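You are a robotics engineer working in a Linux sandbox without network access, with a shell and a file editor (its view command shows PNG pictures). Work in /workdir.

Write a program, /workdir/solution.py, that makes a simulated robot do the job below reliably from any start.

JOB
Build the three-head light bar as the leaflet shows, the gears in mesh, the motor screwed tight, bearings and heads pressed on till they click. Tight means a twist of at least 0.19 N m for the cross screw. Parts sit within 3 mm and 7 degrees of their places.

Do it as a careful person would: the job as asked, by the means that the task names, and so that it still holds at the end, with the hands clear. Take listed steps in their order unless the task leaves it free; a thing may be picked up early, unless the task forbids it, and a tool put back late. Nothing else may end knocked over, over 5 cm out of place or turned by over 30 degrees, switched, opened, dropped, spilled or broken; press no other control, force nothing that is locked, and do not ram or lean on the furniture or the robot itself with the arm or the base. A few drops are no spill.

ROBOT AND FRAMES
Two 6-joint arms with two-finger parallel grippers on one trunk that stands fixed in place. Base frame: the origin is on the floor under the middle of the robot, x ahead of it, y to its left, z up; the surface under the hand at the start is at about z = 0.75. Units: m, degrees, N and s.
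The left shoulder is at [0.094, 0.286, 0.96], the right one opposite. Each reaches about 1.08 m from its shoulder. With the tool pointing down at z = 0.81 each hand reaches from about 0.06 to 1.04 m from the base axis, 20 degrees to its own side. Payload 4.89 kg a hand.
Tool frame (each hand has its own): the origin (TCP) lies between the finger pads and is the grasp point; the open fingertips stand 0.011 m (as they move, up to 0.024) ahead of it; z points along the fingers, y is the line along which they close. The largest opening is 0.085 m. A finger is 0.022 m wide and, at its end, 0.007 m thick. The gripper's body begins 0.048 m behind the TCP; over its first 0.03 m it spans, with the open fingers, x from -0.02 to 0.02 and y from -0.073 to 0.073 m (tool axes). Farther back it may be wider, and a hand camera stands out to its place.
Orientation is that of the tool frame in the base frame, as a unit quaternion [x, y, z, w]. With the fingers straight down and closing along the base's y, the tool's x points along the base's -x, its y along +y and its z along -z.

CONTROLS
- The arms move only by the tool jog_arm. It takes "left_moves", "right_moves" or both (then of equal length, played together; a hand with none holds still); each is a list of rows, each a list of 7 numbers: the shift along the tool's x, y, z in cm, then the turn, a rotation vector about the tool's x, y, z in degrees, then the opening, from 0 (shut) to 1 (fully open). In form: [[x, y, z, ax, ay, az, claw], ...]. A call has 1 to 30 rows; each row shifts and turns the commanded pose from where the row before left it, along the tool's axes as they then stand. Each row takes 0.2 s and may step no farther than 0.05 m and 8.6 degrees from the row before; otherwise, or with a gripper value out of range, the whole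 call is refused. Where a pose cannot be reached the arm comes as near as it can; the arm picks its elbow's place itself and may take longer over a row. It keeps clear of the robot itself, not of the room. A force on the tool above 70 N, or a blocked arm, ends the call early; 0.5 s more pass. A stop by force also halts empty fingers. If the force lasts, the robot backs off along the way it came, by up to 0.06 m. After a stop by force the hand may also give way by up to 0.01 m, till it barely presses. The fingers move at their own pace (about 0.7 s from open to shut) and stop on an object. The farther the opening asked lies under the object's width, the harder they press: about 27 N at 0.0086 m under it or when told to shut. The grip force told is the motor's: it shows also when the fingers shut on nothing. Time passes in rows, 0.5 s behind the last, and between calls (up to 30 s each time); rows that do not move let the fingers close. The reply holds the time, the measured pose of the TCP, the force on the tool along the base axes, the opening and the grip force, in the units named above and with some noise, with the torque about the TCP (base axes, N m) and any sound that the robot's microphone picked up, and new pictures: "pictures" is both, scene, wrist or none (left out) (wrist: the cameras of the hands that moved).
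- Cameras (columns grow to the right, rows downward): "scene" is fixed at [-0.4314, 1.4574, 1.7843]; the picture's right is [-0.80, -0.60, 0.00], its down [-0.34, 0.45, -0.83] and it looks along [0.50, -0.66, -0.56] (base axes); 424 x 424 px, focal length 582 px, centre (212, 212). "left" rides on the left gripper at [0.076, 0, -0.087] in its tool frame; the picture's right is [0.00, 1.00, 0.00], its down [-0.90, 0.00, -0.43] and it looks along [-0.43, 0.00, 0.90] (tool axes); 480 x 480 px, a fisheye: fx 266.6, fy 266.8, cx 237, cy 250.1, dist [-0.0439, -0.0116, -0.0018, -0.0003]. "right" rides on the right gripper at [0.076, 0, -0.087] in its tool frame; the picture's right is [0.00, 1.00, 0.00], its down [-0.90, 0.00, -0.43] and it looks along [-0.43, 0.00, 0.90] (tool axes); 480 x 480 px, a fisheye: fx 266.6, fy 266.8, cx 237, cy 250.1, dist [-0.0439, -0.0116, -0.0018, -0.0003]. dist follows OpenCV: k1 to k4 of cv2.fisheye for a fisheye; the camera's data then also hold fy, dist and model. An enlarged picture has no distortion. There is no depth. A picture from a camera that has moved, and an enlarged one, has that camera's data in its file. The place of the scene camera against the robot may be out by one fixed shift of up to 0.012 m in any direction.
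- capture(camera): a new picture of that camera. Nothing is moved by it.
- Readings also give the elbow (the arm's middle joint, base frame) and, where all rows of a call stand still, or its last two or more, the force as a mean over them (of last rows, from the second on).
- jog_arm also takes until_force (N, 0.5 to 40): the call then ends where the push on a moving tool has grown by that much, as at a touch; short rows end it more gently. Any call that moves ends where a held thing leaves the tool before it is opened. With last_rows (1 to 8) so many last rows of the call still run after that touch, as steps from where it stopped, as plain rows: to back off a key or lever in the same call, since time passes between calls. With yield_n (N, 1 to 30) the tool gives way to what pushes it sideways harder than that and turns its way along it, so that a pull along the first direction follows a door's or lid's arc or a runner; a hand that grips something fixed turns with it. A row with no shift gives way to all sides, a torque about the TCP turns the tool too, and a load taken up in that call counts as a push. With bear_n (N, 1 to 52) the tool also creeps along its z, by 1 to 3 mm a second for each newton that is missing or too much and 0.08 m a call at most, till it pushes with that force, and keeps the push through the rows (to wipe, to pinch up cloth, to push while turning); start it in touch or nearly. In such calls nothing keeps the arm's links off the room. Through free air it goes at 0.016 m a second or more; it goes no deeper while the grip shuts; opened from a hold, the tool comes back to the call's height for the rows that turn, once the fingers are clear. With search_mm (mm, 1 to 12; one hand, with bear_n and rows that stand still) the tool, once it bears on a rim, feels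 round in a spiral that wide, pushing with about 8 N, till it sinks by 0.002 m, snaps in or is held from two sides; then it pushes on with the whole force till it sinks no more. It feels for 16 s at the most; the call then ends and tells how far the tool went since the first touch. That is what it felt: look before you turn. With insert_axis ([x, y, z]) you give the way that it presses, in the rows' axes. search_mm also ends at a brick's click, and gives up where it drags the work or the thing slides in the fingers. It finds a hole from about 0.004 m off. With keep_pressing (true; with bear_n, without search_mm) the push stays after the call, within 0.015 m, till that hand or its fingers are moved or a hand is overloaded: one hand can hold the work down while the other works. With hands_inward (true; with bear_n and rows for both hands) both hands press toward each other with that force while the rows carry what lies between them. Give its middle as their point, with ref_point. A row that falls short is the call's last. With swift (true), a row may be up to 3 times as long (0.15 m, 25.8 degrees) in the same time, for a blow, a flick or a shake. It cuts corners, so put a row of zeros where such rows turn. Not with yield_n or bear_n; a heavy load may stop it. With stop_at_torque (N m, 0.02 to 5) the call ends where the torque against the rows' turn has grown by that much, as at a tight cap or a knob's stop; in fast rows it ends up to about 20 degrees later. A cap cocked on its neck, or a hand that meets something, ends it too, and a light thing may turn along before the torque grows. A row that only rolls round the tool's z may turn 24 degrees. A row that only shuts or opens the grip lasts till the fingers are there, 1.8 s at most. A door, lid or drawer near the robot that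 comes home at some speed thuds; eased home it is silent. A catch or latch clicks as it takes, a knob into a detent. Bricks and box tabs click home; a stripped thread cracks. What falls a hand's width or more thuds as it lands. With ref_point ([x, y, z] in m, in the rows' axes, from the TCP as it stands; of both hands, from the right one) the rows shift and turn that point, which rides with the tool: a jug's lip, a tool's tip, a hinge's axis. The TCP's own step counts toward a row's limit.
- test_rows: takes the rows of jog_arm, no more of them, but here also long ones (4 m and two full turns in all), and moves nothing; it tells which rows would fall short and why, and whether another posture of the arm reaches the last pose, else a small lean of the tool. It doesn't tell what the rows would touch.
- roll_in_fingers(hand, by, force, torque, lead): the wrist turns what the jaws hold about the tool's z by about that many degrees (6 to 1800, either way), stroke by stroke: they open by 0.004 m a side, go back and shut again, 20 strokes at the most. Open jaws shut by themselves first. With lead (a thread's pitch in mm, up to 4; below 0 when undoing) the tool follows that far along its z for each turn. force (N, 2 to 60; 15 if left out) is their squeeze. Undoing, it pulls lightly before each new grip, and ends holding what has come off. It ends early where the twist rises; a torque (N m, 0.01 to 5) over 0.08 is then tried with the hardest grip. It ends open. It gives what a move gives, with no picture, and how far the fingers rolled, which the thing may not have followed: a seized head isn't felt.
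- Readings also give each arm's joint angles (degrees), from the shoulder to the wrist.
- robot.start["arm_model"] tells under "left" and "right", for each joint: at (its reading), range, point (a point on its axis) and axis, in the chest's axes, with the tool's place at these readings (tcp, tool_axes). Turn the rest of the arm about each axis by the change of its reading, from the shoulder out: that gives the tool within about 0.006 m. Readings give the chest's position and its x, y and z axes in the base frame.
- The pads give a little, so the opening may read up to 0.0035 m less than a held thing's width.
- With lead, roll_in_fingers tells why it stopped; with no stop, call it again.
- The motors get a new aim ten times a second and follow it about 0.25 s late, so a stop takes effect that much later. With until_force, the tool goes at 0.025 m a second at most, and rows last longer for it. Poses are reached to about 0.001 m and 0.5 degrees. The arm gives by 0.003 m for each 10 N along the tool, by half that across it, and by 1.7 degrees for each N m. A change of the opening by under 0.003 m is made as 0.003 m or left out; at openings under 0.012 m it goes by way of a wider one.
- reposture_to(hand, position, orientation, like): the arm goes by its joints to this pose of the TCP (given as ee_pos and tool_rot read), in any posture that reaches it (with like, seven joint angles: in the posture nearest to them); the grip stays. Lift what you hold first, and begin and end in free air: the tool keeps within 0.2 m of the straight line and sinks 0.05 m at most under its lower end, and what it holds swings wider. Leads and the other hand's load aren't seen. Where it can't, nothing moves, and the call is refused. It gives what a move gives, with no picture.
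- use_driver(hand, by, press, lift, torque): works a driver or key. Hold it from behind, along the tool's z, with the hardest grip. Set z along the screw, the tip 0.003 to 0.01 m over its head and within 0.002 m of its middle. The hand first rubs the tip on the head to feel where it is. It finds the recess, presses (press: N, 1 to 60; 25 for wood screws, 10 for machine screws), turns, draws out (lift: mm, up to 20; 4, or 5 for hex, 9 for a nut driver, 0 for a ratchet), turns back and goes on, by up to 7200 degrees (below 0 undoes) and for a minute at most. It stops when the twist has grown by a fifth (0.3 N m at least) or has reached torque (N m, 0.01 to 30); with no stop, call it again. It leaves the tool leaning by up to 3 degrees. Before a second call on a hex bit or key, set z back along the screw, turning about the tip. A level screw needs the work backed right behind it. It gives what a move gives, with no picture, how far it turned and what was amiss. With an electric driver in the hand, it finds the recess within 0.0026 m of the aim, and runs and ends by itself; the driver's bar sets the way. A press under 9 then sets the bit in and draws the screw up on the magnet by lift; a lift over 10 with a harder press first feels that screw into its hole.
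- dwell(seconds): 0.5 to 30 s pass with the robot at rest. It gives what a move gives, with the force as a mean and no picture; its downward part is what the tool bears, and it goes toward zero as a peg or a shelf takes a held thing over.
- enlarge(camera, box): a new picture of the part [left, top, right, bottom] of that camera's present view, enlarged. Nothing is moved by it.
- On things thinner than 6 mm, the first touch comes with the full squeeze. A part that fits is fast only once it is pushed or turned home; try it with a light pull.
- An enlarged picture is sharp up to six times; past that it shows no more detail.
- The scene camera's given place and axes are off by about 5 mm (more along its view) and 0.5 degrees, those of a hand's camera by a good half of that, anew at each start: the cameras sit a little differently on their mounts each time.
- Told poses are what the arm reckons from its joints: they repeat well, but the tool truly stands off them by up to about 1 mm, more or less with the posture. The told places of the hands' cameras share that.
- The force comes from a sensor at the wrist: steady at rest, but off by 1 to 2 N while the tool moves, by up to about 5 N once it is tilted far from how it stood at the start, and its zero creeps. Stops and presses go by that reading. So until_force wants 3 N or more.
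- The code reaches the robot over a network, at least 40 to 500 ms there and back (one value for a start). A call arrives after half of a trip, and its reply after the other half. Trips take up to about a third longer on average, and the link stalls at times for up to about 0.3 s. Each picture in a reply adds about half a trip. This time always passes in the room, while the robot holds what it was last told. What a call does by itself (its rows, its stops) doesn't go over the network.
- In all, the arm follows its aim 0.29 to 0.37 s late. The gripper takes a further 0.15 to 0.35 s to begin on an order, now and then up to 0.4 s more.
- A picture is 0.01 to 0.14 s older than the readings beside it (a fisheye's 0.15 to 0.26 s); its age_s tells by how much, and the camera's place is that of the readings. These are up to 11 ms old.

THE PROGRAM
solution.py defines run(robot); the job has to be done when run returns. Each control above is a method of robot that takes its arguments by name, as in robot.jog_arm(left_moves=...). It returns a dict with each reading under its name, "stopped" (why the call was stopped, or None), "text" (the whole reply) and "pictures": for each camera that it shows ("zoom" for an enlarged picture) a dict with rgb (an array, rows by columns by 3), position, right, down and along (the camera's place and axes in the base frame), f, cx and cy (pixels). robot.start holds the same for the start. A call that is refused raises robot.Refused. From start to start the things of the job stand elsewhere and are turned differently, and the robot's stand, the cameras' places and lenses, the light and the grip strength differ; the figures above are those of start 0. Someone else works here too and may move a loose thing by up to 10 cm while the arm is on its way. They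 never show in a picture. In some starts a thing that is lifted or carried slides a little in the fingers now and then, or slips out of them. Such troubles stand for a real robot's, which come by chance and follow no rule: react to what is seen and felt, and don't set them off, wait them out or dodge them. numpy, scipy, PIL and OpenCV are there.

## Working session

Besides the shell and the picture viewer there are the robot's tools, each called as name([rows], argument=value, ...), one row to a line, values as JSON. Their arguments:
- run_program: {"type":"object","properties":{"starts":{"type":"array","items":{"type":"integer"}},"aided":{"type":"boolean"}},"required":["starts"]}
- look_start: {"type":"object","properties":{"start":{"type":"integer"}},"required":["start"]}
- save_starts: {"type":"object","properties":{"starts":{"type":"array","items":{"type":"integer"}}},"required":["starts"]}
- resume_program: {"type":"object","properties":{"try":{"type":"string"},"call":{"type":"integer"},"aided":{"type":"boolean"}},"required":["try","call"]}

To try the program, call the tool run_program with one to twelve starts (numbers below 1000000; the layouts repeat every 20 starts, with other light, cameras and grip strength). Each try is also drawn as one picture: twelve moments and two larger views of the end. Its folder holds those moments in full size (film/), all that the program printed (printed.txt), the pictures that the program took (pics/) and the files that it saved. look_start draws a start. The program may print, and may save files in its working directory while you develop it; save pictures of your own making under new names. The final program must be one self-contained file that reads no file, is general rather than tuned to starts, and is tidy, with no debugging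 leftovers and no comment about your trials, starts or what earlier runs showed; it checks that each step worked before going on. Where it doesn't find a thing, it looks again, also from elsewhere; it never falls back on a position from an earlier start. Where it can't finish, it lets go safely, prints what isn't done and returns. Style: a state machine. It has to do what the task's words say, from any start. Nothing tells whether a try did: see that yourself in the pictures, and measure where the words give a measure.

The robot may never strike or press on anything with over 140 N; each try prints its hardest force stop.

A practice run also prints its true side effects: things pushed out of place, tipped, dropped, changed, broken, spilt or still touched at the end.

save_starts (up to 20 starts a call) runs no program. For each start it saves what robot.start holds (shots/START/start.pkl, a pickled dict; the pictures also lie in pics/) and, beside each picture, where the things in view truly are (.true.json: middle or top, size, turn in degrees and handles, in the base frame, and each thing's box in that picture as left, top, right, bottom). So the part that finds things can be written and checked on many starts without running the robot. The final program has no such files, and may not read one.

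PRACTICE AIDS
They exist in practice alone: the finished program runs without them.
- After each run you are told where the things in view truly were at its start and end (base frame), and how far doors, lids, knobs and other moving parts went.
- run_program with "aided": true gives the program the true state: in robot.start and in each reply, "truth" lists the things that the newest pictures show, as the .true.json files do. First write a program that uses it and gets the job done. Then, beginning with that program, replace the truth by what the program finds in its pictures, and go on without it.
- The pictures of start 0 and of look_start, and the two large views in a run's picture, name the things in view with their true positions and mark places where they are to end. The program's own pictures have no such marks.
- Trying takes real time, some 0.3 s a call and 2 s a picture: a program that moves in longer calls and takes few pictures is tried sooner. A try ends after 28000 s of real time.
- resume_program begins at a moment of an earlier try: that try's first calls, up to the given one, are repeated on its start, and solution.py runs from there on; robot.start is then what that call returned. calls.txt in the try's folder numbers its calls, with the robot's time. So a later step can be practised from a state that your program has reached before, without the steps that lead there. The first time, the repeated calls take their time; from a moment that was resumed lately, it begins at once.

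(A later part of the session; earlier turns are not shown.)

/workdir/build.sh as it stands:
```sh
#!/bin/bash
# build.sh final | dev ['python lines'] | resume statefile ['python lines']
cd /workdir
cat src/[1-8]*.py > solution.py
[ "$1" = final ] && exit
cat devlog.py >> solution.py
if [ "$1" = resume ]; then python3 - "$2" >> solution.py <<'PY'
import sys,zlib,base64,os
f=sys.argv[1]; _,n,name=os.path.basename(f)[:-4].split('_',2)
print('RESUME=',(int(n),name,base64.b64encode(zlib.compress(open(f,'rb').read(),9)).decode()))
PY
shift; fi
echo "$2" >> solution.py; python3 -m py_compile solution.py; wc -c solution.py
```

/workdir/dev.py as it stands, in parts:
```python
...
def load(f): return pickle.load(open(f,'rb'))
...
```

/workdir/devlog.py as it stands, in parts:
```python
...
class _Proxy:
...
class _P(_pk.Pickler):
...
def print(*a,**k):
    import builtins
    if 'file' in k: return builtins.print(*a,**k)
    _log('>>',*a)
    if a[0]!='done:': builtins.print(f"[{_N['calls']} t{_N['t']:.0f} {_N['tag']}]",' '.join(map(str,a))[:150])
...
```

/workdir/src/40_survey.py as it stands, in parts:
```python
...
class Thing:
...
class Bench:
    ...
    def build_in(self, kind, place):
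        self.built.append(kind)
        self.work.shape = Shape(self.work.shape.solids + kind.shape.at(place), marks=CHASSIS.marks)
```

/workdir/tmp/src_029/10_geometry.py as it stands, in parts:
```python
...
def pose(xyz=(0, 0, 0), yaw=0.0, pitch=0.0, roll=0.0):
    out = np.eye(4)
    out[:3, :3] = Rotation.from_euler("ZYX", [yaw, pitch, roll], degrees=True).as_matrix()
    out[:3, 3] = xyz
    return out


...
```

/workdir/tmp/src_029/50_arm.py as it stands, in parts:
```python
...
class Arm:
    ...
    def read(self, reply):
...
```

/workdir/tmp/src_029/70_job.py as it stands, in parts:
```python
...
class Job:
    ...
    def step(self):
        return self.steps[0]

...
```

```bash
cd /workdir; cat > tmp/t85.py <<'E'
exec(open('/workdir/dev.py').read()); import os,builtins; os.chdir('/workdir/tmp')
exec(open('/workdir/devlog.py').read()); print=builtins.print
class R: start=load('/workdir/shots/72/start.pkl'); Refused=RuntimeError
job=Job(_Proxy(R)); job.bench.work=Thing(chassis,pose((.592,.194,.75),-94.5))
while len(job.steps)>1:
    s=job.steps.pop(0)
    if s.kind is not driver: job.bench.build_in(s.kind,s.place)
job.setbacks=1
_P(open('state_0742_survey.pkl','wb')).dump(job); print(job.step.text)
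E
python3 tmp/t85.py && ./build.sh resume tmp/state_0742_survey.pkl 'TMAX=4000; SMAX=13
_run=Job.run
def _r(job):
    for a in job.arms: a.aim=a.frame.copy(); a.opening=min(a.width,WIDEST)
    _run(job)
Job.run=_r'; sed -n '/    def read/,/    def jog/p' src/50_arm* | head -40
```

```text
end block 2
220121 solution.py
    def read(self, reply):
        self.frame = pose(reply[self.side + "_ee_pos"])
        self.frame[:3, :3] = Rotation.from_quat(reply[self.side + "_tool_rot"]).as_matrix() @ FLIP
        self.force = np.array(reply.get(self.side + "_mean force", reply[self.side + "_wrist_force"]))
        self.torque = np.array(reply[self.side + "_ft_torque"])
        self.width = reply[self.side + "_grip_width"]
        self.clicks += "snap" in str(reply.get("heard"))
        return reply

    # -- reach and room

    def range_to(self, frame):
        return length(frame[:2, 3] - self.base[:2])

    def bearing_to(self, frame):
        return float(np.degrees(np.arctan2(*(frame[:3, 3] - self.base)[1::-1])))

    def heading_to(self, frame):
        """The turn of the arm's first joint that puts the hand at a frame."""
        wrist = frame @ pose(self.hand_length * UP)
        return self.bearing_to(wrist) - np.degrees(np.arcsin(self.side_offset / max(self.range_to(wrist), 0.2)))

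    def posture(self, frame, most_roll=165):
        """The hand's yaw as the joints count it and the line from elbow to wrist; None if out of reach."""
        wrist = carry(frame, self.hand_length * UP) - self.base
        other_base = min(length((point - self.base * (1, -1, 1))[:2]) for point in (frame[:3, 3], self.base + wrist))
        if min(self.range_to(frame), length(wrist[:2])) < 0.21 or other_base < 0.33:
            return None
        heading = self.heading_to(frame)
        across = pose(yaw=heading)[:3, 1]
        outward = unit(np.cross(across, frame[:3, 2]))
        corner = wrist - self.wrist_link * outward
        forearm = corner - self.side_offset * across
        roll = np.degrees(np.arctan2(-outward @ frame[:3, 1], outward @ frame[:3, 0]))
        if not 0.165 < length(forearm) < self.span - 0.006 or abs(roll) > most_roll:
            return None
        rise = np.sqrt(self.span ** 2 - length(forearm) ** 2) / 2
        elbow = forearm / 2 + rise * unit(np.cross(forearm, across))
        yaw = heading + roll + wrap(yaw_of(frame) - heading - roll)
        return yaw, self.base + np.array([elbow, forearm, corner, wrist])
```

resume_program(try="031_start72", call=742)

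```text
start 72: the program ran to its end; ended at 1912 s after 97 calls; force stops 0; side effects: none; picture: runs/033_start72/film.png
truly, at the start (base frame, m): short bar chassis middle [0.592, 0.19, 0.783], turned -94.0 degrees; geared spindle middle [0.884, 0.461, 0.785], turned -27.0 degrees; geared spindle middle [0.687, 0.539, 0.791], turned -67.0 degrees; geared spindle middle [0.773, 0.44, 0.785], turned -69.0 degrees; idler gear middle [0.589, 0.446, 0.76], turned -92.0 degrees; motor sleeve middle [0.43, 0.4, 0.763], turned -86.0 degrees; end block middle [0.777, 0.305, 0.768], turned -58.0 degrees; idler gear middle [0.451, 0.3, 0.76], turned 131.0 degrees; motor sleeve middle [0.684, -0.032, 0.763], turned -83.0 degrees; end block middle [0.754, 0.14, 0.768], turned -2.0 degrees; drive motor middle [0.502, 0.473, 0.772], turned 166.0 degrees; ball bearing middle [0.493, 0.135, 0.756], turned -173.0 degrees; beam head middle [0.81, 0.181, 0.77], turned -85.0 degrees; ball bearing middle [0.526, 0.585, 0.756], turned -100.0 degrees; beam head middle [0.626, -0.184, 0.77], turned 112.0 degrees; ball bearing middle [0.579, 0.666, 0.756], turned -12.0 degrees
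truly, at the end (base frame, m): short bar chassis middle [0.592, 0.19, 0.783], turned -94.0 degrees; geared spindle middle [0.591, 0.172, 0.82], turned -28.0 degrees; geared spindle middle [0.599, 0.275, 0.82], turned -62.0 degrees; geared spindle middle [0.584, 0.069, 0.82], turned -62.0 degrees; idler gear middle [0.588, 0.121, 0.805], turned -97.0 degrees; motor sleeve middle [0.565, 0.322, 0.796], turned 0.0 degrees; end block middle [0.605, 0.364, 0.776], turned -94.0 degrees; idler gear middle [0.595, 0.224, 0.805], turned 43.0 degrees; motor sleeve middle [0.639, 0.316, 0.796], turned -87.0 degrees; end block middle [0.579, 0.017, 0.776], turned -94.0 degrees; drive motor middle [0.602, 0.319, 0.817], turned 86.0 degrees; beam head middle [0.599, 0.275, 0.865], turned -140.0 degrees; beam head middle [0.591, 0.172, 0.865], turned 75.0 degrees; beam head middle [0.584, 0.069, 0.865], turned 139.0 degrees; cross screw middle [0.565, 0.322, 0.809], turned 23.0 degrees; cross screw middle [0.639, 0.317, 0.809], turned 102.0 degrees
[839 t1912 end_review] The light bar is built.
```

```bash
cd /workdir; grep -v "   fit" runs/033_start72/log.txt | cut -c1-200 | tail -50; ./build.sh final; cp solution.py tmp/final_034.py; python3 -m py_compile solution.py; wc -l solution.py; grep -n "open(\|pickle\|truth" solution.py
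```

```text
[742 t0] SURVEY end block 2 cpu2
[779 t1716]     bench 001 5 + 17 clutter [3860, 2611] [(58, array([750., 184.]))]
[779 t1716] CALIBRATE end block 2 cpu10
[787 t1743]     cal 002 4 m0.97 [ 0.1  -4.6  -0.01 -0.    0.    3.7  -1.79 -0.84 -0.79  0.77 -3.48 -2.18]
[797 t1774]     cal 003 4 m0.98 [ 0.29  0.15 -0.01 -0.    0.    1.53 -2.78  0.62 -0.26 -2.1  -2.4  -1.69]
[797 t1774]     bench 004 5 + 17 clutter [3843, 2666] [(57, array([750., 178.]))]
[797 t1774] CHOOSE end block 2 cpu20
[797 t1774] SEARCH end block 2 cpu20
[803 t1802] CHOOSE end block 2 cpu56
[803 t1802] FETCH end block 2 cpu56 left tipping_grasp merit2.5 yaw72 tilt35
[807 t1846]     {'until_force': 6} [747.9 172.  814.6] F [-0.7, 1.0, 2.0] w 0.0323
[809 t1849] SET_DOWN end block 2 cpu57
[811 t1858]     {'until_force': 3.5} [768.  190.  777.3] F [-0.2, -0.5, 0.6] w 0.02 stopped in row 15 (left hand): TOUCH
[814 t1864] CHOOSE end block 2 cpu57
[814 t1864] FETCH end block 2 cpu57 left final_grasp merit5.2 yaw60 tilt15
[819 t1875]     {'until_force': 6} [780.9 212.3 791.7] F [-1.1, 0.1, 0.9] w 0.0323
[821 t1878] ALIGN end block 2 cpu57
[824 t1883] SEAT end block 2 cpu57
[828 t1892]     {'until_force': 5} [617.4  13.  814.1] F [-1.4, 0.7, 0.3] w 0.02 stopped in row 11 (left hand): TOUCH
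[829 t1894]     {'bear_n': 8} [616.6  12.8 808.9] F [-1.46, 1.06, 7.02] w 0.02
[830 t1895] PRESS end block 2 cpu57
[834 t1903]     {'until_force': 4} [615.   13.5 820.2] F [-1.3, 0.7, 2.1] w 0.012 stopped in row 9 (left hand): TOUCH
[836 t1907] CHECK end block 2 cpu57
[837 t1907] >> done: end block 2 
[837 t1907] REVIEW  cpu57
[839 t1912] >> The light bar is built.
2008 solution.py
```

View /workdir/runs/033_start72/film.png

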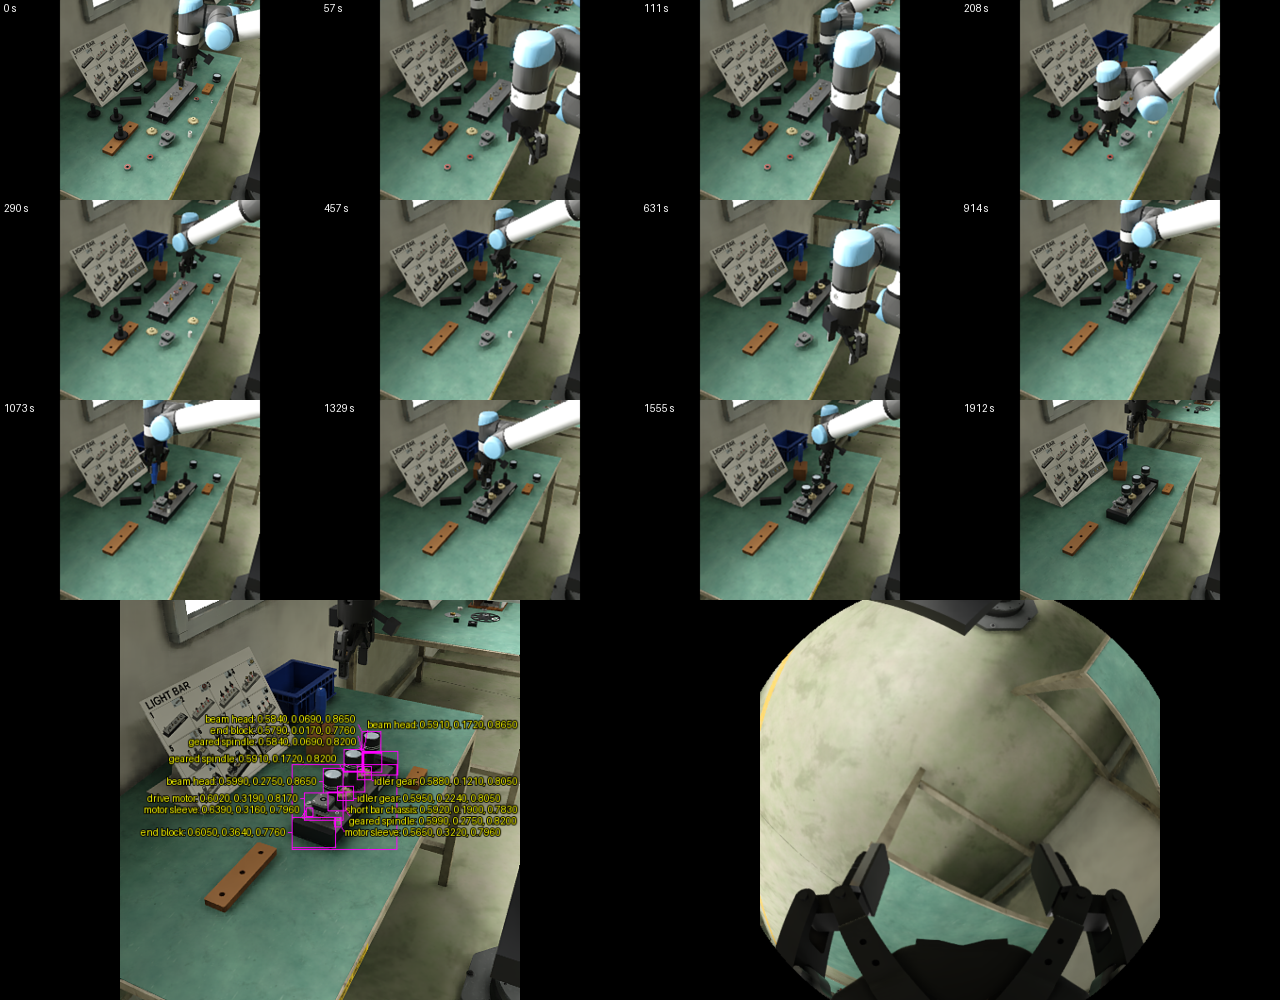

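run_program(starts=[73,74,75,76,77,78,79,80,82,83])

```text
start 73: the program ran to its end; ended at 2422 s after 818 calls; force stops 0; side effects: none; picture: runs/034_start73/film.png
truly, at the start (base frame, m): short bar chassis middle [0.462, 0.119, 0.783], turned -91.0 degrees; geared spindle middle [0.726, 0.563, 0.785], turned 70.0 degrees; geared spindle middle [0.534, 0.397, 0.785], turned -93.0 degrees; geared spindle middle [0.588, 0.653, 0.785], turned -32.0 degrees; idler gear middle [0.346, 0.244, 0.76], turned 83.0 degrees; motor sleeve middle [0.344, 0.356, 0.763], turned -1.0 degrees; end block middle [0.633, 0.28, 0.768], turned 144.0 degrees; idler gear middle [0.402, 0.546, 0.76], turned -7.0 degrees; motor sleeve middle [0.643, 0.009, 0.763], turned 69.0 degrees; end block middle [0.593, 0.149, 0.768], turned 14.0 degrees; drive motor middle [0.335, 0.506, 0.772], turned 177.0 degrees; ball bearing middle [0.682, 0.475, 0.756], turned -80.0 degrees; beam head middle [0.385, -0.222, 0.77], turned -166.0 degrees; ball bearing middle [0.397, 0.61, 0.756], turned -118.0 degrees; beam head middle [0.436, -0.126, 0.77], turned 126.0 degrees; ball bearing middle [0.537, 0.471, 0.756], turned -170.0 degrees
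truly, at the end (base frame, m): short bar chassis middle [0.462, 0.119, 0.783], turned -91.0 degrees; geared spindle middle [0.462, 0.101, 0.82], turned 73.0 degrees; geared spindle middle [0.46, -0.003, 0.82], turned -91.0 degrees; motor sleeve middle [0.428, 0.249, 0.796], turned -81.0 degrees; end block middle [0.633, 0.28, 0.768], turned 144.0 degrees; idler gear middle [0.461, 0.049, 0.805], turned -11.0 degrees; motor sleeve middle [0.502, 0.248, 0.796], turned 71.0 degrees; end block middle [0.593, 0.149, 0.768], turned 14.0 degrees; drive motor middle [0.465, 0.248, 0.817], turned 89.0 degrees; beam head middle [0.385, -0.222, 0.77], turned -166.0 degrees; beam head middle [0.523, -0.211, 0.77], turned 38.0 degrees; cross screw middle [0.502, 0.248, 0.809], turned -16.0 degrees
done: bearing 1 (it clicked)
done: bearing 2 (it clicked)
done: bearing 3 (it clicked)
done: spindle 1 
done: spindle 2 
done: spindle 3 
done: idler 1 
done: idler 2 
done: sleeve 1 
done: sleeve 2 
done: motor 1 
done: screw 1 
done: screw 2 
done: screw 1 tight (0.67 N m)
done: screw 2 tight (0.78 N m)
stow: the left arm stopped: stopped in row 15 (left hand): the held thing left the tool; the commanded pose is now the measured one
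choose: no driver is in sight
choose: the hands cannot get at the driver
choose: no driver is in sight
choose: no driver is in sight
Not done: driver back in its stand, head 1, head 2, head 3, end block 1, end block 2

start 74: the program ran to its end; ended at 1636 s after 762 calls; force stops 0; side effects: none; picture: runs/034_start74/film.png
truly, at the start (base frame, m): short bar chassis middle [0.545, 0.2, 0.783], turned -90.0 degrees; geared spindle middle [0.45, 0.682, 0.785], turned 59.0 degrees; geared spindle middle [0.757, 0.431, 0.785], turned -89.0 degrees; geared spindle middle [0.66, 0.428, 0.791], turned -40.0 degrees; idler gear middle [0.363, 0.362, 0.76], turned -81.0 degrees; motor sleeve middle [0.462, 0.277, 0.763], turned 9.0 degrees; end block middle [0.69, 0.243, 0.768], turned 121.0 degrees; idler gear middle [0.442, 0.343, 0.76], turned 27.0 degrees; motor sleeve middle [0.445, -0.167, 0.763], turned -40.0 degrees; end block middle [0.684, 0.31, 0.768], turned -90.0 degrees; drive motor middle [0.506, 0.548, 0.772], turned 86.0 degrees; ball bearing middle [0.417, 0.51, 0.756], turned -59.0 degrees; beam head middle [0.572, -0.179, 0.77], turned 33.0 degrees; ball bearing middle [0.73, 0.624, 0.756], turned -94.0 degrees; beam head middle [0.428, -0.106, 0.77], turned -144.0 degrees; ball bearing middle [0.485, 0.468, 0.756], turned -126.0 degrees
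truly, at the end (base frame, m): short bar chassis middle [0.545, 0.2, 0.783], turned -90.0 degrees; geared spindle middle [0.545, 0.079, 0.82], turned 58.0 degrees; geared spindle middle [0.545, 0.286, 0.82], turned -91.0 degrees; geared spindle middle [0.546, 0.182, 0.82], turned -57.0 degrees; idler gear middle [0.545, 0.234, 0.805], turned -170.0 degrees; motor sleeve middle [0.582, 0.33, 0.796], turned 10.0 degrees; end block middle [0.545, 0.374, 0.776], turned 90.0 degrees; idler gear middle [0.545, 0.13, 0.805], turned 70.0 degrees; motor sleeve middle [0.508, 0.33, 0.796], turned -131.0 degrees; end block middle [0.545, 0.027, 0.776], turned 90.0 degrees; drive motor middle [0.545, 0.329, 0.817], turned -90.0 degrees; beam head middle [0.546, 0.182, 0.865], turned 33.0 degrees; beam head middle [0.545, 0.286, 0.865], turned -134.0 degrees; beam head middle [0.545, 0.079, 0.865], turned 152.0 degrees; cross screw middle [0.582, 0.33, 0.809], turned -55.0 degrees; cross screw middle [0.508, 0.33, 0.809], turned -25.0 degrees
done: bearing 1 (it clicked)
done: bearing 2 (it clicked)
done: bearing 3 (it clicked)
done: spindle 1 
done: spindle 2 
done: spindle 3 
done: idler 1 
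fetch: the fingers missed the idler
done: idler 2 
done: sleeve 1 
done: sleeve 2 
align: the left arm stopped: stopped in row 12 (left hand): the held thing left the tool; the commanded pose is now the measured one
done: motor 1 
done: screw 1 
done: screw 2 
done: screw 1 tight (0.75 N m)
done: screw 2 tight (0.69 N m)
done: driver back in its stand 
done: head 1 (it clicked)
done: head 2 (it clicked)
done: head 3 (it clicked)
done: end block 1 
done: end block 2 
The light bar is built.

start 75: the program ran to its end; ended at 2154 s after 883 calls; force stops 0; side effects: none; picture: runs/034_start75/film.png
truly, at the start (base frame, m): short bar chassis middle [0.395, 0.06, 0.783], turned -90.0 degrees; geared spindle middle [0.738, 0.307, 0.785], turned -154.0 degrees; geared spindle middle [0.3, 0.461, 0.785], turned 9.0 degrees; geared spindle middle [0.642, 0.311, 0.785], turned 162.0 degrees; idler gear middle [0.236, 0.187, 0.76], turned 175.0 degrees; motor sleeve middle [0.276, 0.043, 0.763], turned 139.0 degrees; end block middle [0.558, 0.178, 0.768], turned 147.0 degrees; idler gear middle [0.291, 0.109, 0.76], turned -90.0 degrees; motor sleeve middle [0.245, -0.025, 0.763], turned 155.0 degrees; end block middle [0.378, -0.203, 0.768], turned -78.0 degrees; drive motor middle [0.27, 0.34, 0.772], turned 32.0 degrees; ball bearing middle [0.423, 0.379, 0.756], turned 46.0 degrees; beam head middle [0.262, -0.236, 0.77], turned 55.0 degrees; ball bearing middle [0.424, 0.464, 0.756], turned -115.0 degrees; beam head middle [0.413, -0.334, 0.77], turned 5.0 degrees; ball bearing middle [0.299, 0.207, 0.756], turned -4.0 degrees
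truly, at the end (base frame, m): short bar chassis middle [0.395, 0.06, 0.783], turned -90.0 degrees; geared spindle middle [0.395, -0.062, 0.82], turned 74.0 degrees; geared spindle middle [0.395, 0.042, 0.82], turned -73.0 degrees; geared spindle middle [0.395, 0.145, 0.82], turned 106.0 degrees; idler gear middle [0.395, 0.094, 0.805], turned 110.0 degrees; motor sleeve middle [0.431, 0.189, 0.796], turned 139.0 degrees; end block middle [0.394, 0.233, 0.776], turned 91.0 degrees; idler gear middle [0.395, -0.01, 0.805], turned -110.0 degrees; motor sleeve middle [0.357, 0.189, 0.796], turned 96.0 degrees; end block middle [0.395, -0.113, 0.776], turned -90.0 degrees; drive motor middle [0.394, 0.189, 0.817], turned -90.0 degrees; beam head middle [0.395, -0.062, 0.865], turned 60.0 degrees; beam head middle [0.395, 0.145, 0.865], turned 15.0 degrees; beam head middle [0.395, 0.042, 0.865], turned 130.0 degrees; cross screw middle [0.431, 0.189, 0.809], turned 164.0 degrees; cross screw middle [0.357, 0.189, 0.809], turned 157.0 degrees
done: bearing 1 (it clicked)
done: bearing 2 (it clicked)
done: bearing 3 (it clicked)
fetch: the spindle is not where it was
done: spindle 1 
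done: spindle 2 
choose: no spindle is in sight
done: spindle 3 
done: idler 1 
done: idler 2 
done: sleeve 1 
done: sleeve 2 
done: motor 1 
done: screw 1 
done: screw 2 
done: screw 1 tight (0.63 N m)
done: screw 2 tight (0.74 N m)
done: driver back in its stand 
done: head 1 (it clicked)
done: head 2 (it clicked)
done: head 3 (it clicked)
done: end block 1 
done: end block 2 
The light bar is built.

start 76: the program ran to its end; ended at 1700 s after 732 calls; force stops 0; side effects: none; picture: runs/034_start76/film.png
truly, at the start (base frame, m): short bar chassis middle [0.445, 0.15, 0.783], turned -90.0 degrees; geared spindle middle [0.589, 0.615, 0.785], turned 160.0 degrees; geared spindle middle [0.68, 0.504, 0.785], turned 103.0 degrees; geared spindle middle [0.56, 0.378, 0.791], turned -40.0 degrees; idler gear middle [0.32, 0.071, 0.76], turned 170.0 degrees; motor sleeve middle [0.296, 0.13, 0.763], turned -52.0 degrees; end block middle [0.581, 0.219, 0.768], turned 158.0 degrees; idler gear middle [0.315, 0.237, 0.76], turned -10.0 degrees; motor sleeve middle [0.381, 0.382, 0.763], turned 162.0 degrees; end block middle [0.635, 0.093, 0.768], turned -125.0 degrees; drive motor middle [0.283, 0.423, 0.772], turned 170.0 degrees; ball bearing middle [0.432, 0.466, 0.756], turned 137.0 degrees; beam head middle [0.39, -0.217, 0.77], turned -161.0 degrees; ball bearing middle [0.661, 0.193, 0.756], turned 20.0 degrees; beam head middle [0.305, -0.18, 0.77], turned 111.0 degrees; ball bearing middle [0.645, 0.4, 0.756], turned 170.0 degrees
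truly, at the end (base frame, m): short bar chassis middle [0.445, 0.15, 0.783], turned -90.0 degrees; geared spindle middle [0.445, 0.029, 0.82], turned 155.0 degrees; geared spindle middle [0.445, 0.132, 0.82], turned 106.0 degrees; geared spindle middle [0.445, 0.235, 0.82], turned -41.0 degrees; idler gear middle [0.445, 0.08, 0.805], turned 170.0 degrees; motor sleeve middle [0.482, 0.28, 0.796], turned -51.0 degrees; end block middle [0.445, -0.023, 0.776], turned 90.0 degrees; idler gear middle [0.445, 0.184, 0.805], turned -90.0 degrees; motor sleeve middle [0.408, 0.279, 0.796], turned -108.0 degrees; end block middle [0.445, 0.323, 0.776], turned -90.0 degrees; drive motor middle [0.445, 0.279, 0.817], turned 90.0 degrees; beam head middle [0.445, 0.132, 0.865], turned -162.0 degrees; beam head middle [0.445, 0.029, 0.865], turned 111.0 degrees; beam head middle [0.445, 0.235, 0.865], turned -97.0 degrees; cross screw middle [0.482, 0.28, 0.809], turned 17.0 degrees; cross screw middle [0.408, 0.28, 0.809], turned 107.0 degrees
done: bearing 1 (it clicked)
done: bearing 2 (it clicked)
done: bearing 3 (it clicked)
done: spindle 1 
done: spindle 2 
done: spindle 3 
done: idler 1 
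done: idler 2 
done: sleeve 1 
done: sleeve 2 
done: motor 1 
done: screw 1 
done: screw 2 
tighten: the screw is not tight yet
done: screw 1 tight (0.86 N m)
done: screw 2 tight (0.62 N m)
done: driver back in its stand 
done: head 1 (it clicked)
done: head 2 (it clicked)
done: head 3 (it clicked)
done: end block 1 
done: end block 2 
The light bar is built.

start 77: the program ran to its end; ended at 1507 s after 747 calls; force stops 0; side effects: none; picture: runs/034_start77/film.png
truly, at the start (base frame, m): short bar chassis middle [0.432, 0.214, 0.783], turned -95.0 degrees; geared spindle middle [0.345, 0.683, 0.785], turned -177.0 degrees; geared spindle middle [0.66, 0.505, 0.785], turned -171.0 degrees; geared spindle middle [0.56, 0.428, 0.791], turned -40.0 degrees; idler gear middle [0.313, 0.271, 0.76], turned 94.0 degrees; motor sleeve middle [0.3, -0.072, 0.763], turned -11.0 degrees; end block middle [0.533, 0.26, 0.768], turned -5.0 degrees; idler gear middle [0.413, -0.067, 0.76], turned -95.0 degrees; motor sleeve middle [0.323, 0.374, 0.763], turned 14.0 degrees; end block middle [0.64, 0.264, 0.768], turned 167.0 degrees; drive motor middle [0.309, 0.459, 0.772], turned -97.0 degrees; ball bearing middle [0.622, 0.624, 0.756], turned 147.0 degrees; beam head middle [0.557, 0.161, 0.77], turned 4.0 degrees; ball bearing middle [0.341, 0.529, 0.756], turned -117.0 degrees; beam head middle [0.365, -0.173, 0.77], turned 164.0 degrees; ball bearing middle [0.431, 0.55, 0.756], turned -96.0 degrees
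truly, at the end (base frame, m): short bar chassis middle [0.432, 0.214, 0.783], turned -95.0 degrees; geared spindle middle [0.44, 0.298, 0.82], turned -177.0 degrees; geared spindle middle [0.431, 0.196, 0.82], turned -177.0 degrees; geared spindle middle [0.421, 0.092, 0.82], turned -46.0 degrees; idler gear middle [0.427, 0.144, 0.805], turned 145.0 degrees; motor sleeve middle [0.407, 0.345, 0.796], turned -96.0 degrees; end block middle [0.417, 0.041, 0.776], turned 85.0 degrees; idler gear middle [0.436, 0.247, 0.805], turned -175.0 degrees; motor sleeve middle [0.48, 0.339, 0.796], turned 9.0 degrees; end block middle [0.448, 0.387, 0.776], turned 85.0 degrees; drive motor middle [0.444, 0.342, 0.817], turned 85.0 degrees; beam head middle [0.44, 0.298, 0.865], turned -132.0 degrees; beam head middle [0.431, 0.196, 0.865], turned 169.0 degrees; beam head middle [0.421, 0.092, 0.865], turned 11.0 degrees; cross screw middle [0.407, 0.346, 0.809], turned -116.0 degrees; cross screw middle [0.481, 0.339, 0.809], turned -140.0 degrees
done: bearing 1 (it clicked)
done: bearing 2 (it clicked)
done: bearing 3 (it clicked)
done: spindle 1 
done: spindle 2 
done: spindle 3 
done: idler 1 
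fetch: the fingers missed the idler
done: idler 2 
done: sleeve 1 
done: sleeve 2 
done: motor 1 
done: screw 1 
done: screw 2 
tighten: the screw is not tight yet
done: screw 1 tight (0.91 N m)
done: screw 2 tight (0.74 N m)
done: driver back in its stand 
done: head 1 (it clicked)
done: head 2 (it clicked)
done: head 3 (it clicked)
done: end block 1 
done: end block 2 
The light bar is built.

start 78: the program ran to its end; ended at 1629 s after 732 calls; force stops 0; side effects: none; picture: runs/034_start78/film.png
truly, at the start (base frame, m): short bar chassis middle [0.488, 0.122, 0.783], turned -90.0 degrees; geared spindle middle [0.506, 0.372, 0.785], turned 175.0 degrees; geared spindle middle [0.601, 0.453, 0.791], turned -57.0 degrees; geared spindle middle [0.697, 0.281, 0.785], turned 12.0 degrees; idler gear middle [0.386, 0.342, 0.76], turned 105.0 degrees; motor sleeve middle [0.383, 0.423, 0.763], turned -26.0 degrees; end block middle [0.582, 0.259, 0.768], turned 168.0 degrees; idler gear middle [0.347, 0.075, 0.76], turned -55.0 degrees; motor sleeve middle [0.576, 0.062, 0.763], turned 120.0 degrees; end block middle [0.424, -0.185, 0.768], turned 3.0 degrees; drive motor middle [0.579, 0.629, 0.772], turned 112.0 degrees; ball bearing middle [0.331, 0.271, 0.756], turned 136.0 degrees; beam head middle [0.698, -0.242, 0.77], turned 142.0 degrees; ball bearing middle [0.708, 0.538, 0.756], turned 80.0 degrees; beam head middle [0.7, 0.134, 0.77], turned -107.0 degrees; ball bearing middle [0.416, 0.495, 0.756], turned 140.0 degrees
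truly, at the end (base frame, m): short bar chassis middle [0.489, 0.122, 0.783], turned -90.0 degrees; geared spindle middle [0.488, 0.208, 0.82], turned 41.0 degrees; geared spindle middle [0.489, 0.001, 0.82], turned -57.0 degrees; geared spindle middle [0.489, 0.104, 0.82], turned 9.0 degrees; idler gear middle [0.489, 0.156, 0.805], turned 30.0 degrees; motor sleeve middle [0.525, 0.252, 0.796], turned -24.0 degrees; end block middle [0.488, 0.296, 0.776], turned 90.0 degrees; idler gear middle [0.488, 0.052, 0.805], turned -50.0 degrees; motor sleeve middle [0.451, 0.251, 0.796], turned -159.0 degrees; end block middle [0.489, -0.051, 0.776], turned 90.0 degrees; drive motor middle [0.488, 0.252, 0.817], turned 90.0 degrees; beam head middle [0.489, 0.001, 0.865], turned -157.0 degrees; beam head middle [0.489, 0.104, 0.865], turned -106.0 degrees; beam head middle [0.488, 0.207, 0.865], turned -6.0 degrees; cross screw middle [0.451, 0.252, 0.809], turned -91.0 degrees; cross screw middle [0.525, 0.252, 0.809], turned -173.0 degrees
fetch: something has been moved near the bearing
done: bearing 1 (it clicked)
done: bearing 2 (it clicked)
done: bearing 3 (it clicked)
fetch: something has been moved near the spindle
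done: spindle 1 
done: spindle 2 
done: spindle 3 
done: idler 1 
done: idler 2 
done: sleeve 1 
done: sleeve 2 
done: motor 1 
done: screw 1 
done: screw 2 
done: screw 1 tight (0.72 N m)
done: screw 2 tight (0.77 N m)
done: driver back in its stand 
done: head 1 (it clicked)
done: head 2 (it clicked)
done: head 3 (it clicked)
done: end block 1 
done: end block 2 
The light bar is built.

start 79: the program ran to its end; ended at 1608 s after 713 calls; force stops 0; side effects: none; picture: runs/034_start79/film.png
truly, at the start (base frame, m): short bar chassis middle [0.553, 0.015, 0.783], turned -88.0 degrees; geared spindle middle [0.624, 0.539, 0.785], turned -118.0 degrees; geared spindle middle [0.788, 0.358, 0.785], turned 44.0 degrees; geared spindle middle [0.562, 0.296, 0.785], turned 80.0 degrees; idler gear middle [0.467, 0.444, 0.76], turned -5.0 degrees; motor sleeve middle [0.372, -0.047, 0.763], turned -175.0 degrees; end block middle [0.685, 0.174, 0.768], turned 137.0 degrees; idler gear middle [0.437, 0.311, 0.76], turned -5.0 degrees; motor sleeve middle [0.633, -0.224, 0.763], turned -60.0 degrees; end block middle [0.712, 0.072, 0.768], turned -69.0 degrees; drive motor middle [0.395, 0.176, 0.772], turned -163.0 degrees; ball bearing middle [0.409, 0.401, 0.756], turned -7.0 degrees; beam head middle [0.609, -0.285, 0.77], turned -179.0 degrees; ball bearing middle [0.539, 0.4, 0.756], turned -109.0 degrees; beam head middle [0.721, -0.063, 0.77], turned -69.0 degrees; ball bearing middle [0.804, 0.273, 0.756], turned -22.0 degrees
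truly, at the end (base frame, m): short bar chassis middle [0.553, 0.016, 0.783], turned -88.0 degrees; geared spindle middle [0.55, 0.101, 0.82], turned -104.0 degrees; geared spindle middle [0.554, -0.002, 0.82], turned 43.0 degrees; geared spindle middle [0.557, -0.106, 0.82], turned 141.0 degrees; idler gear middle [0.552, 0.049, 0.805], turned 32.0 degrees; motor sleeve middle [0.512, 0.144, 0.796], turned 128.0 degrees; end block middle [0.548, 0.189, 0.776], turned 92.0 degrees; idler gear middle [0.555, -0.054, 0.805], turned -29.0 degrees; motor sleeve middle [0.586, 0.146, 0.796], turned -59.0 degrees; end block middle [0.558, -0.158, 0.776], turned -88.0 degrees; drive motor middle [0.549, 0.145, 0.817], turned 92.0 degrees; beam head middle [0.554, -0.002, 0.865], turned -178.0 degrees; beam head middle [0.55, 0.101, 0.865], turned -116.0 degrees; beam head middle [0.557, -0.106, 0.865], turned -1.0 degrees; cross screw middle [0.586, 0.146, 0.809], turned 11.0 degrees; cross screw middle [0.512, 0.144, 0.809], turned -39.0 degrees
done: bearing 1 (it clicked)
done: bearing 2 (it clicked)
done: bearing 3 (it clicked)
done: spindle 1 
done: spindle 2 
done: spindle 3 
done: idler 1 
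done: idler 2 
done: sleeve 1 
done: sleeve 2 
done: motor 1 
done: screw 1 
done: screw 2 
tighten: the screw is not tight yet
done: screw 1 tight (0.78 N m)
done: screw 2 tight (0.67 N m)
done: driver back in its stand 
done: head 1 (it clicked)
done: head 2 (it clicked)
done: head 3 (it clicked)
done: end block 1 
done: end block 2 
The light bar is built.

start 80: the program ran to its end; ended at 1499 s after 712 calls; force stops 0; side effects: none; picture: runs/034_start80/film.png
truly, at the start (base frame, m): short bar chassis middle [0.563, 0.255, 0.783], turned -89.0 degrees; geared spindle middle [0.81, 0.548, 0.785], turned 124.0 degrees; geared spindle middle [0.439, 0.401, 0.785], turned 64.0 degrees; geared spindle middle [0.42, 0.533, 0.785], turned -135.0 degrees; idler gear middle [0.707, 0.381, 0.76], turned -46.0 degrees; motor sleeve middle [0.444, 0.2, 0.763], turned 49.0 degrees; end block middle [0.718, 0.29, 0.768], turned -57.0 degrees; idler gear middle [0.747, 0.138, 0.76], turned -29.0 degrees; motor sleeve middle [0.758, 0.065, 0.763], turned -44.0 degrees; end block middle [0.67, 0.175, 0.768], turned 2.0 degrees; drive motor middle [0.465, 0.729, 0.772], turned -157.0 degrees; ball bearing middle [0.498, 0.58, 0.756], turned -11.0 degrees; beam head middle [0.422, -0.107, 0.77], turned 120.0 degrees; ball bearing middle [0.735, 0.533, 0.756], turned -36.0 degrees; beam head middle [0.549, -0.04, 0.77], turned -2.0 degrees; ball bearing middle [0.642, 0.726, 0.756], turned -75.0 degrees
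truly, at the end (base frame, m): short bar chassis middle [0.564, 0.255, 0.783], turned -89.0 degrees; geared spindle middle [0.563, 0.341, 0.82], turned 124.0 degrees; geared spindle middle [0.564, 0.237, 0.82], turned 74.0 degrees; geared spindle middle [0.565, 0.134, 0.82], turned -139.0 degrees; idler gear middle [0.563, 0.29, 0.805], turned -128.0 degrees; motor sleeve middle [0.525, 0.384, 0.796], turned 130.0 degrees; end block middle [0.561, 0.429, 0.776], turned -89.0 degrees; idler gear middle [0.564, 0.186, 0.805], turned -29.0 degrees; motor sleeve middle [0.598, 0.385, 0.796], turned -44.0 degrees; end block middle [0.565, 0.082, 0.776], turned -89.0 degrees; drive motor middle [0.562, 0.385, 0.817], turned 90.0 degrees; beam head middle [0.564, 0.237, 0.865], turned 121.0 degrees; beam head middle [0.563, 0.341, 0.865], turned -131.0 degrees; beam head middle [0.565, 0.134, 0.865], turned -26.0 degrees; cross screw middle [0.599, 0.385, 0.809], turned 100.0 degrees; cross screw middle [0.525, 0.384, 0.809], turned -6.0 degrees
done: bearing 1 (it clicked)
done: bearing 2 (it clicked)
done: bearing 3 (it clicked)
done: spindle 1 
done: spindle 2 
done: spindle 3 
done: idler 1 
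done: idler 2 
done: sleeve 1 
done: sleeve 2 
done: motor 1 
done: screw 1 
done: screw 2 
done: screw 1 tight (0.75 N m)
done: screw 2 tight (0.62 N m)
done: driver back in its stand 
done: head 1 (it clicked)
done: head 2 (it clicked)
done: head 3 (it clicked)
done: end block 1 
fetch: the left arm stopped: stopped in row 3 (left hand): the held thing left the tool; the commanded pose is now the measured one
done: end block 2 
The light bar is built.

start 82: the program ran to its end; ended at 1698 s after 711 calls; force stops 0; side effects: none; picture: runs/034_start82/film.png
truly, at the start (base frame, m): short bar chassis middle [0.545, 0.05, 0.783], turned -90.0 degrees; geared spindle middle [0.637, 0.541, 0.785], turned -17.0 degrees; geared spindle middle [0.709, 0.165, 0.785], turned -109.0 degrees; geared spindle middle [0.66, 0.278, 0.791], turned -40.0 degrees; idler gear middle [0.383, 0.291, 0.76], turned -158.0 degrees; motor sleeve middle [0.426, -0.272, 0.763], turned 173.0 degrees; end block middle [0.723, 0.046, 0.768], turned 95.0 degrees; idler gear middle [0.391, 0.106, 0.76], turned -62.0 degrees; motor sleeve middle [0.421, -0.212, 0.763], turned 148.0 degrees; end block middle [0.729, -0.045, 0.768], turned 161.0 degrees; drive motor middle [0.443, 0.391, 0.772], turned 86.0 degrees; ball bearing middle [0.737, 0.344, 0.756], turned 168.0 degrees; beam head middle [0.534, -0.214, 0.77], turned -125.0 degrees; ball bearing middle [0.461, 0.294, 0.756], turned -149.0 degrees; beam head middle [0.39, -0.462, 0.77], turned -151.0 degrees; ball bearing middle [0.447, 0.233, 0.756], turned -2.0 degrees
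truly, at the end (base frame, m): short bar chassis middle [0.545, 0.05, 0.783], turned -90.0 degrees; geared spindle middle [0.545, 0.032, 0.82], turned -24.0 degrees; geared spindle middle [0.545, -0.071, 0.82], turned -57.0 degrees; geared spindle middle [0.545, 0.135, 0.82], turned -106.0 degrees; idler gear middle [0.545, -0.02, 0.805], turned 170.0 degrees; motor sleeve middle [0.582, 0.18, 0.796], turned -105.0 degrees; end block middle [0.545, -0.124, 0.776], turned 90.0 degrees; idler gear middle [0.545, 0.084, 0.805], turned -30.0 degrees; motor sleeve middle [0.508, 0.179, 0.796], turned 88.0 degrees; end block middle [0.545, 0.224, 0.776], turned 90.0 degrees; drive motor middle [0.545, 0.179, 0.817], turned -90.0 degrees; beam head middle [0.545, 0.135, 0.865], turned -144.0 degrees; beam head middle [0.545, -0.071, 0.865], turned -100.0 degrees; beam head middle [0.545, 0.032, 0.865], turned 98.0 degrees; cross screw middle [0.508, 0.179, 0.809], turned -47.0 degrees; cross screw middle [0.582, 0.179, 0.809], turned 171.0 degrees
done: bearing 1 (it clicked)
done: bearing 2 (it clicked)
done: bearing 3 (it clicked)
done: spindle 1 
done: spindle 2 
done: spindle 3 
done: idler 1 
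done: idler 2 
fetch: the fingers missed the sleeve
done: sleeve 1 
done: sleeve 2 
done: motor 1 
done: screw 1 
done: screw 2 
done: screw 1 tight (0.76 N m)
done: screw 2 tight (0.73 N m)
done: driver back in its stand 
done: head 1 (it clicked)
done: head 2 (it clicked)
done: head 3 (it clicked)
done: end block 1 
done: end block 2 
The light bar is built.

start 83: the program ran to its end; ended at 1631 s after 653 calls; force stops 0; side effects: none; picture: runs/034_start83/film.png
truly, at the start (base frame, m): short bar chassis middle [0.595, 0.01, 0.783], turned -89.0 degrees; geared spindle middle [0.785, 0.356, 0.785], turned 163.0 degrees; geared spindle middle [0.53, 0.519, 0.785], turned -3.0 degrees; geared spindle middle [0.67, 0.318, 0.791], turned -45.0 degrees; idler gear middle [0.54, 0.329, 0.76], turned 6.0 degrees; motor sleeve middle [0.479, 0.22, 0.763], turned 17.0 degrees; end block middle [0.753, -0.006, 0.768], turned -105.0 degrees; idler gear middle [0.404, 0.041, 0.76], turned 84.0 degrees; motor sleeve middle [0.424, 0.176, 0.763], turned 132.0 degrees; end block middle [0.729, -0.096, 0.768], turned 56.0 degrees; drive motor middle [0.752, 0.129, 0.772], turned -43.0 degrees; ball bearing middle [0.722, 0.05, 0.756], turned -172.0 degrees; beam head middle [0.492, 0.044, 0.77], turned -112.0 degrees; ball bearing middle [0.597, 0.404, 0.756], turned -131.0 degrees; beam head middle [0.65, -0.486, 0.77], turned 109.0 degrees; ball bearing middle [0.473, 0.408, 0.756], turned 73.0 degrees
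truly, at the end (base frame, m): short bar chassis middle [0.595, 0.01, 0.783], turned -89.0 degrees; geared spindle middle [0.598, -0.112, 0.82], turned 156.0 degrees; geared spindle middle [0.596, -0.008, 0.82], turned -7.0 degrees; geared spindle middle [0.594, 0.095, 0.82], turned -40.0 degrees; idler gear middle [0.596, -0.06, 0.805], turned -9.0 degrees; motor sleeve middle [0.556, 0.139, 0.796], turned -43.0 degrees; end block middle [0.593, 0.183, 0.776], turned -89.0 degrees; idler gear middle [0.595, 0.043, 0.805], turned 11.0 degrees; end block middle [0.598, -0.164, 0.776], turned -89.0 degrees; drive motor middle [0.593, 0.139, 0.817], turned -89.0 degrees; beam head middle [0.594, 0.095, 0.865], turned -162.0 degrees; beam head middle [0.598, -0.112, 0.865], turned 110.0 degrees; beam head middle [0.596, -0.008, 0.865], turned -143.0 degrees; cross screw middle [0.63, 0.14, 0.809], turned 19.0 degrees; cross screw middle [0.556, 0.139, 0.809], turned 166.0 degrees; cross screwdriver middle [0.732, -0.211, 0.851], turned -73.0 degrees
done: bearing 1 (it clicked)
done: bearing 2 (it clicked)
done: bearing 3 (it clicked)
done: spindle 1 
done: spindle 2 
done: spindle 3 
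done: idler 1 
done: idler 2 
done: sleeve 1 
done: sleeve 2 
done: motor 1 
done: screw 1 
done: screw 2 
done: screw 1 tight (0.69 N m)
done: screw 2 tight (0.75 N m)
done: driver back in its stand 
done: head 1 (it clicked)
done: head 2 (it clicked)
done: head 3 (it clicked)
done: end block 1 
done: end block 2 
The light bar is built.
```

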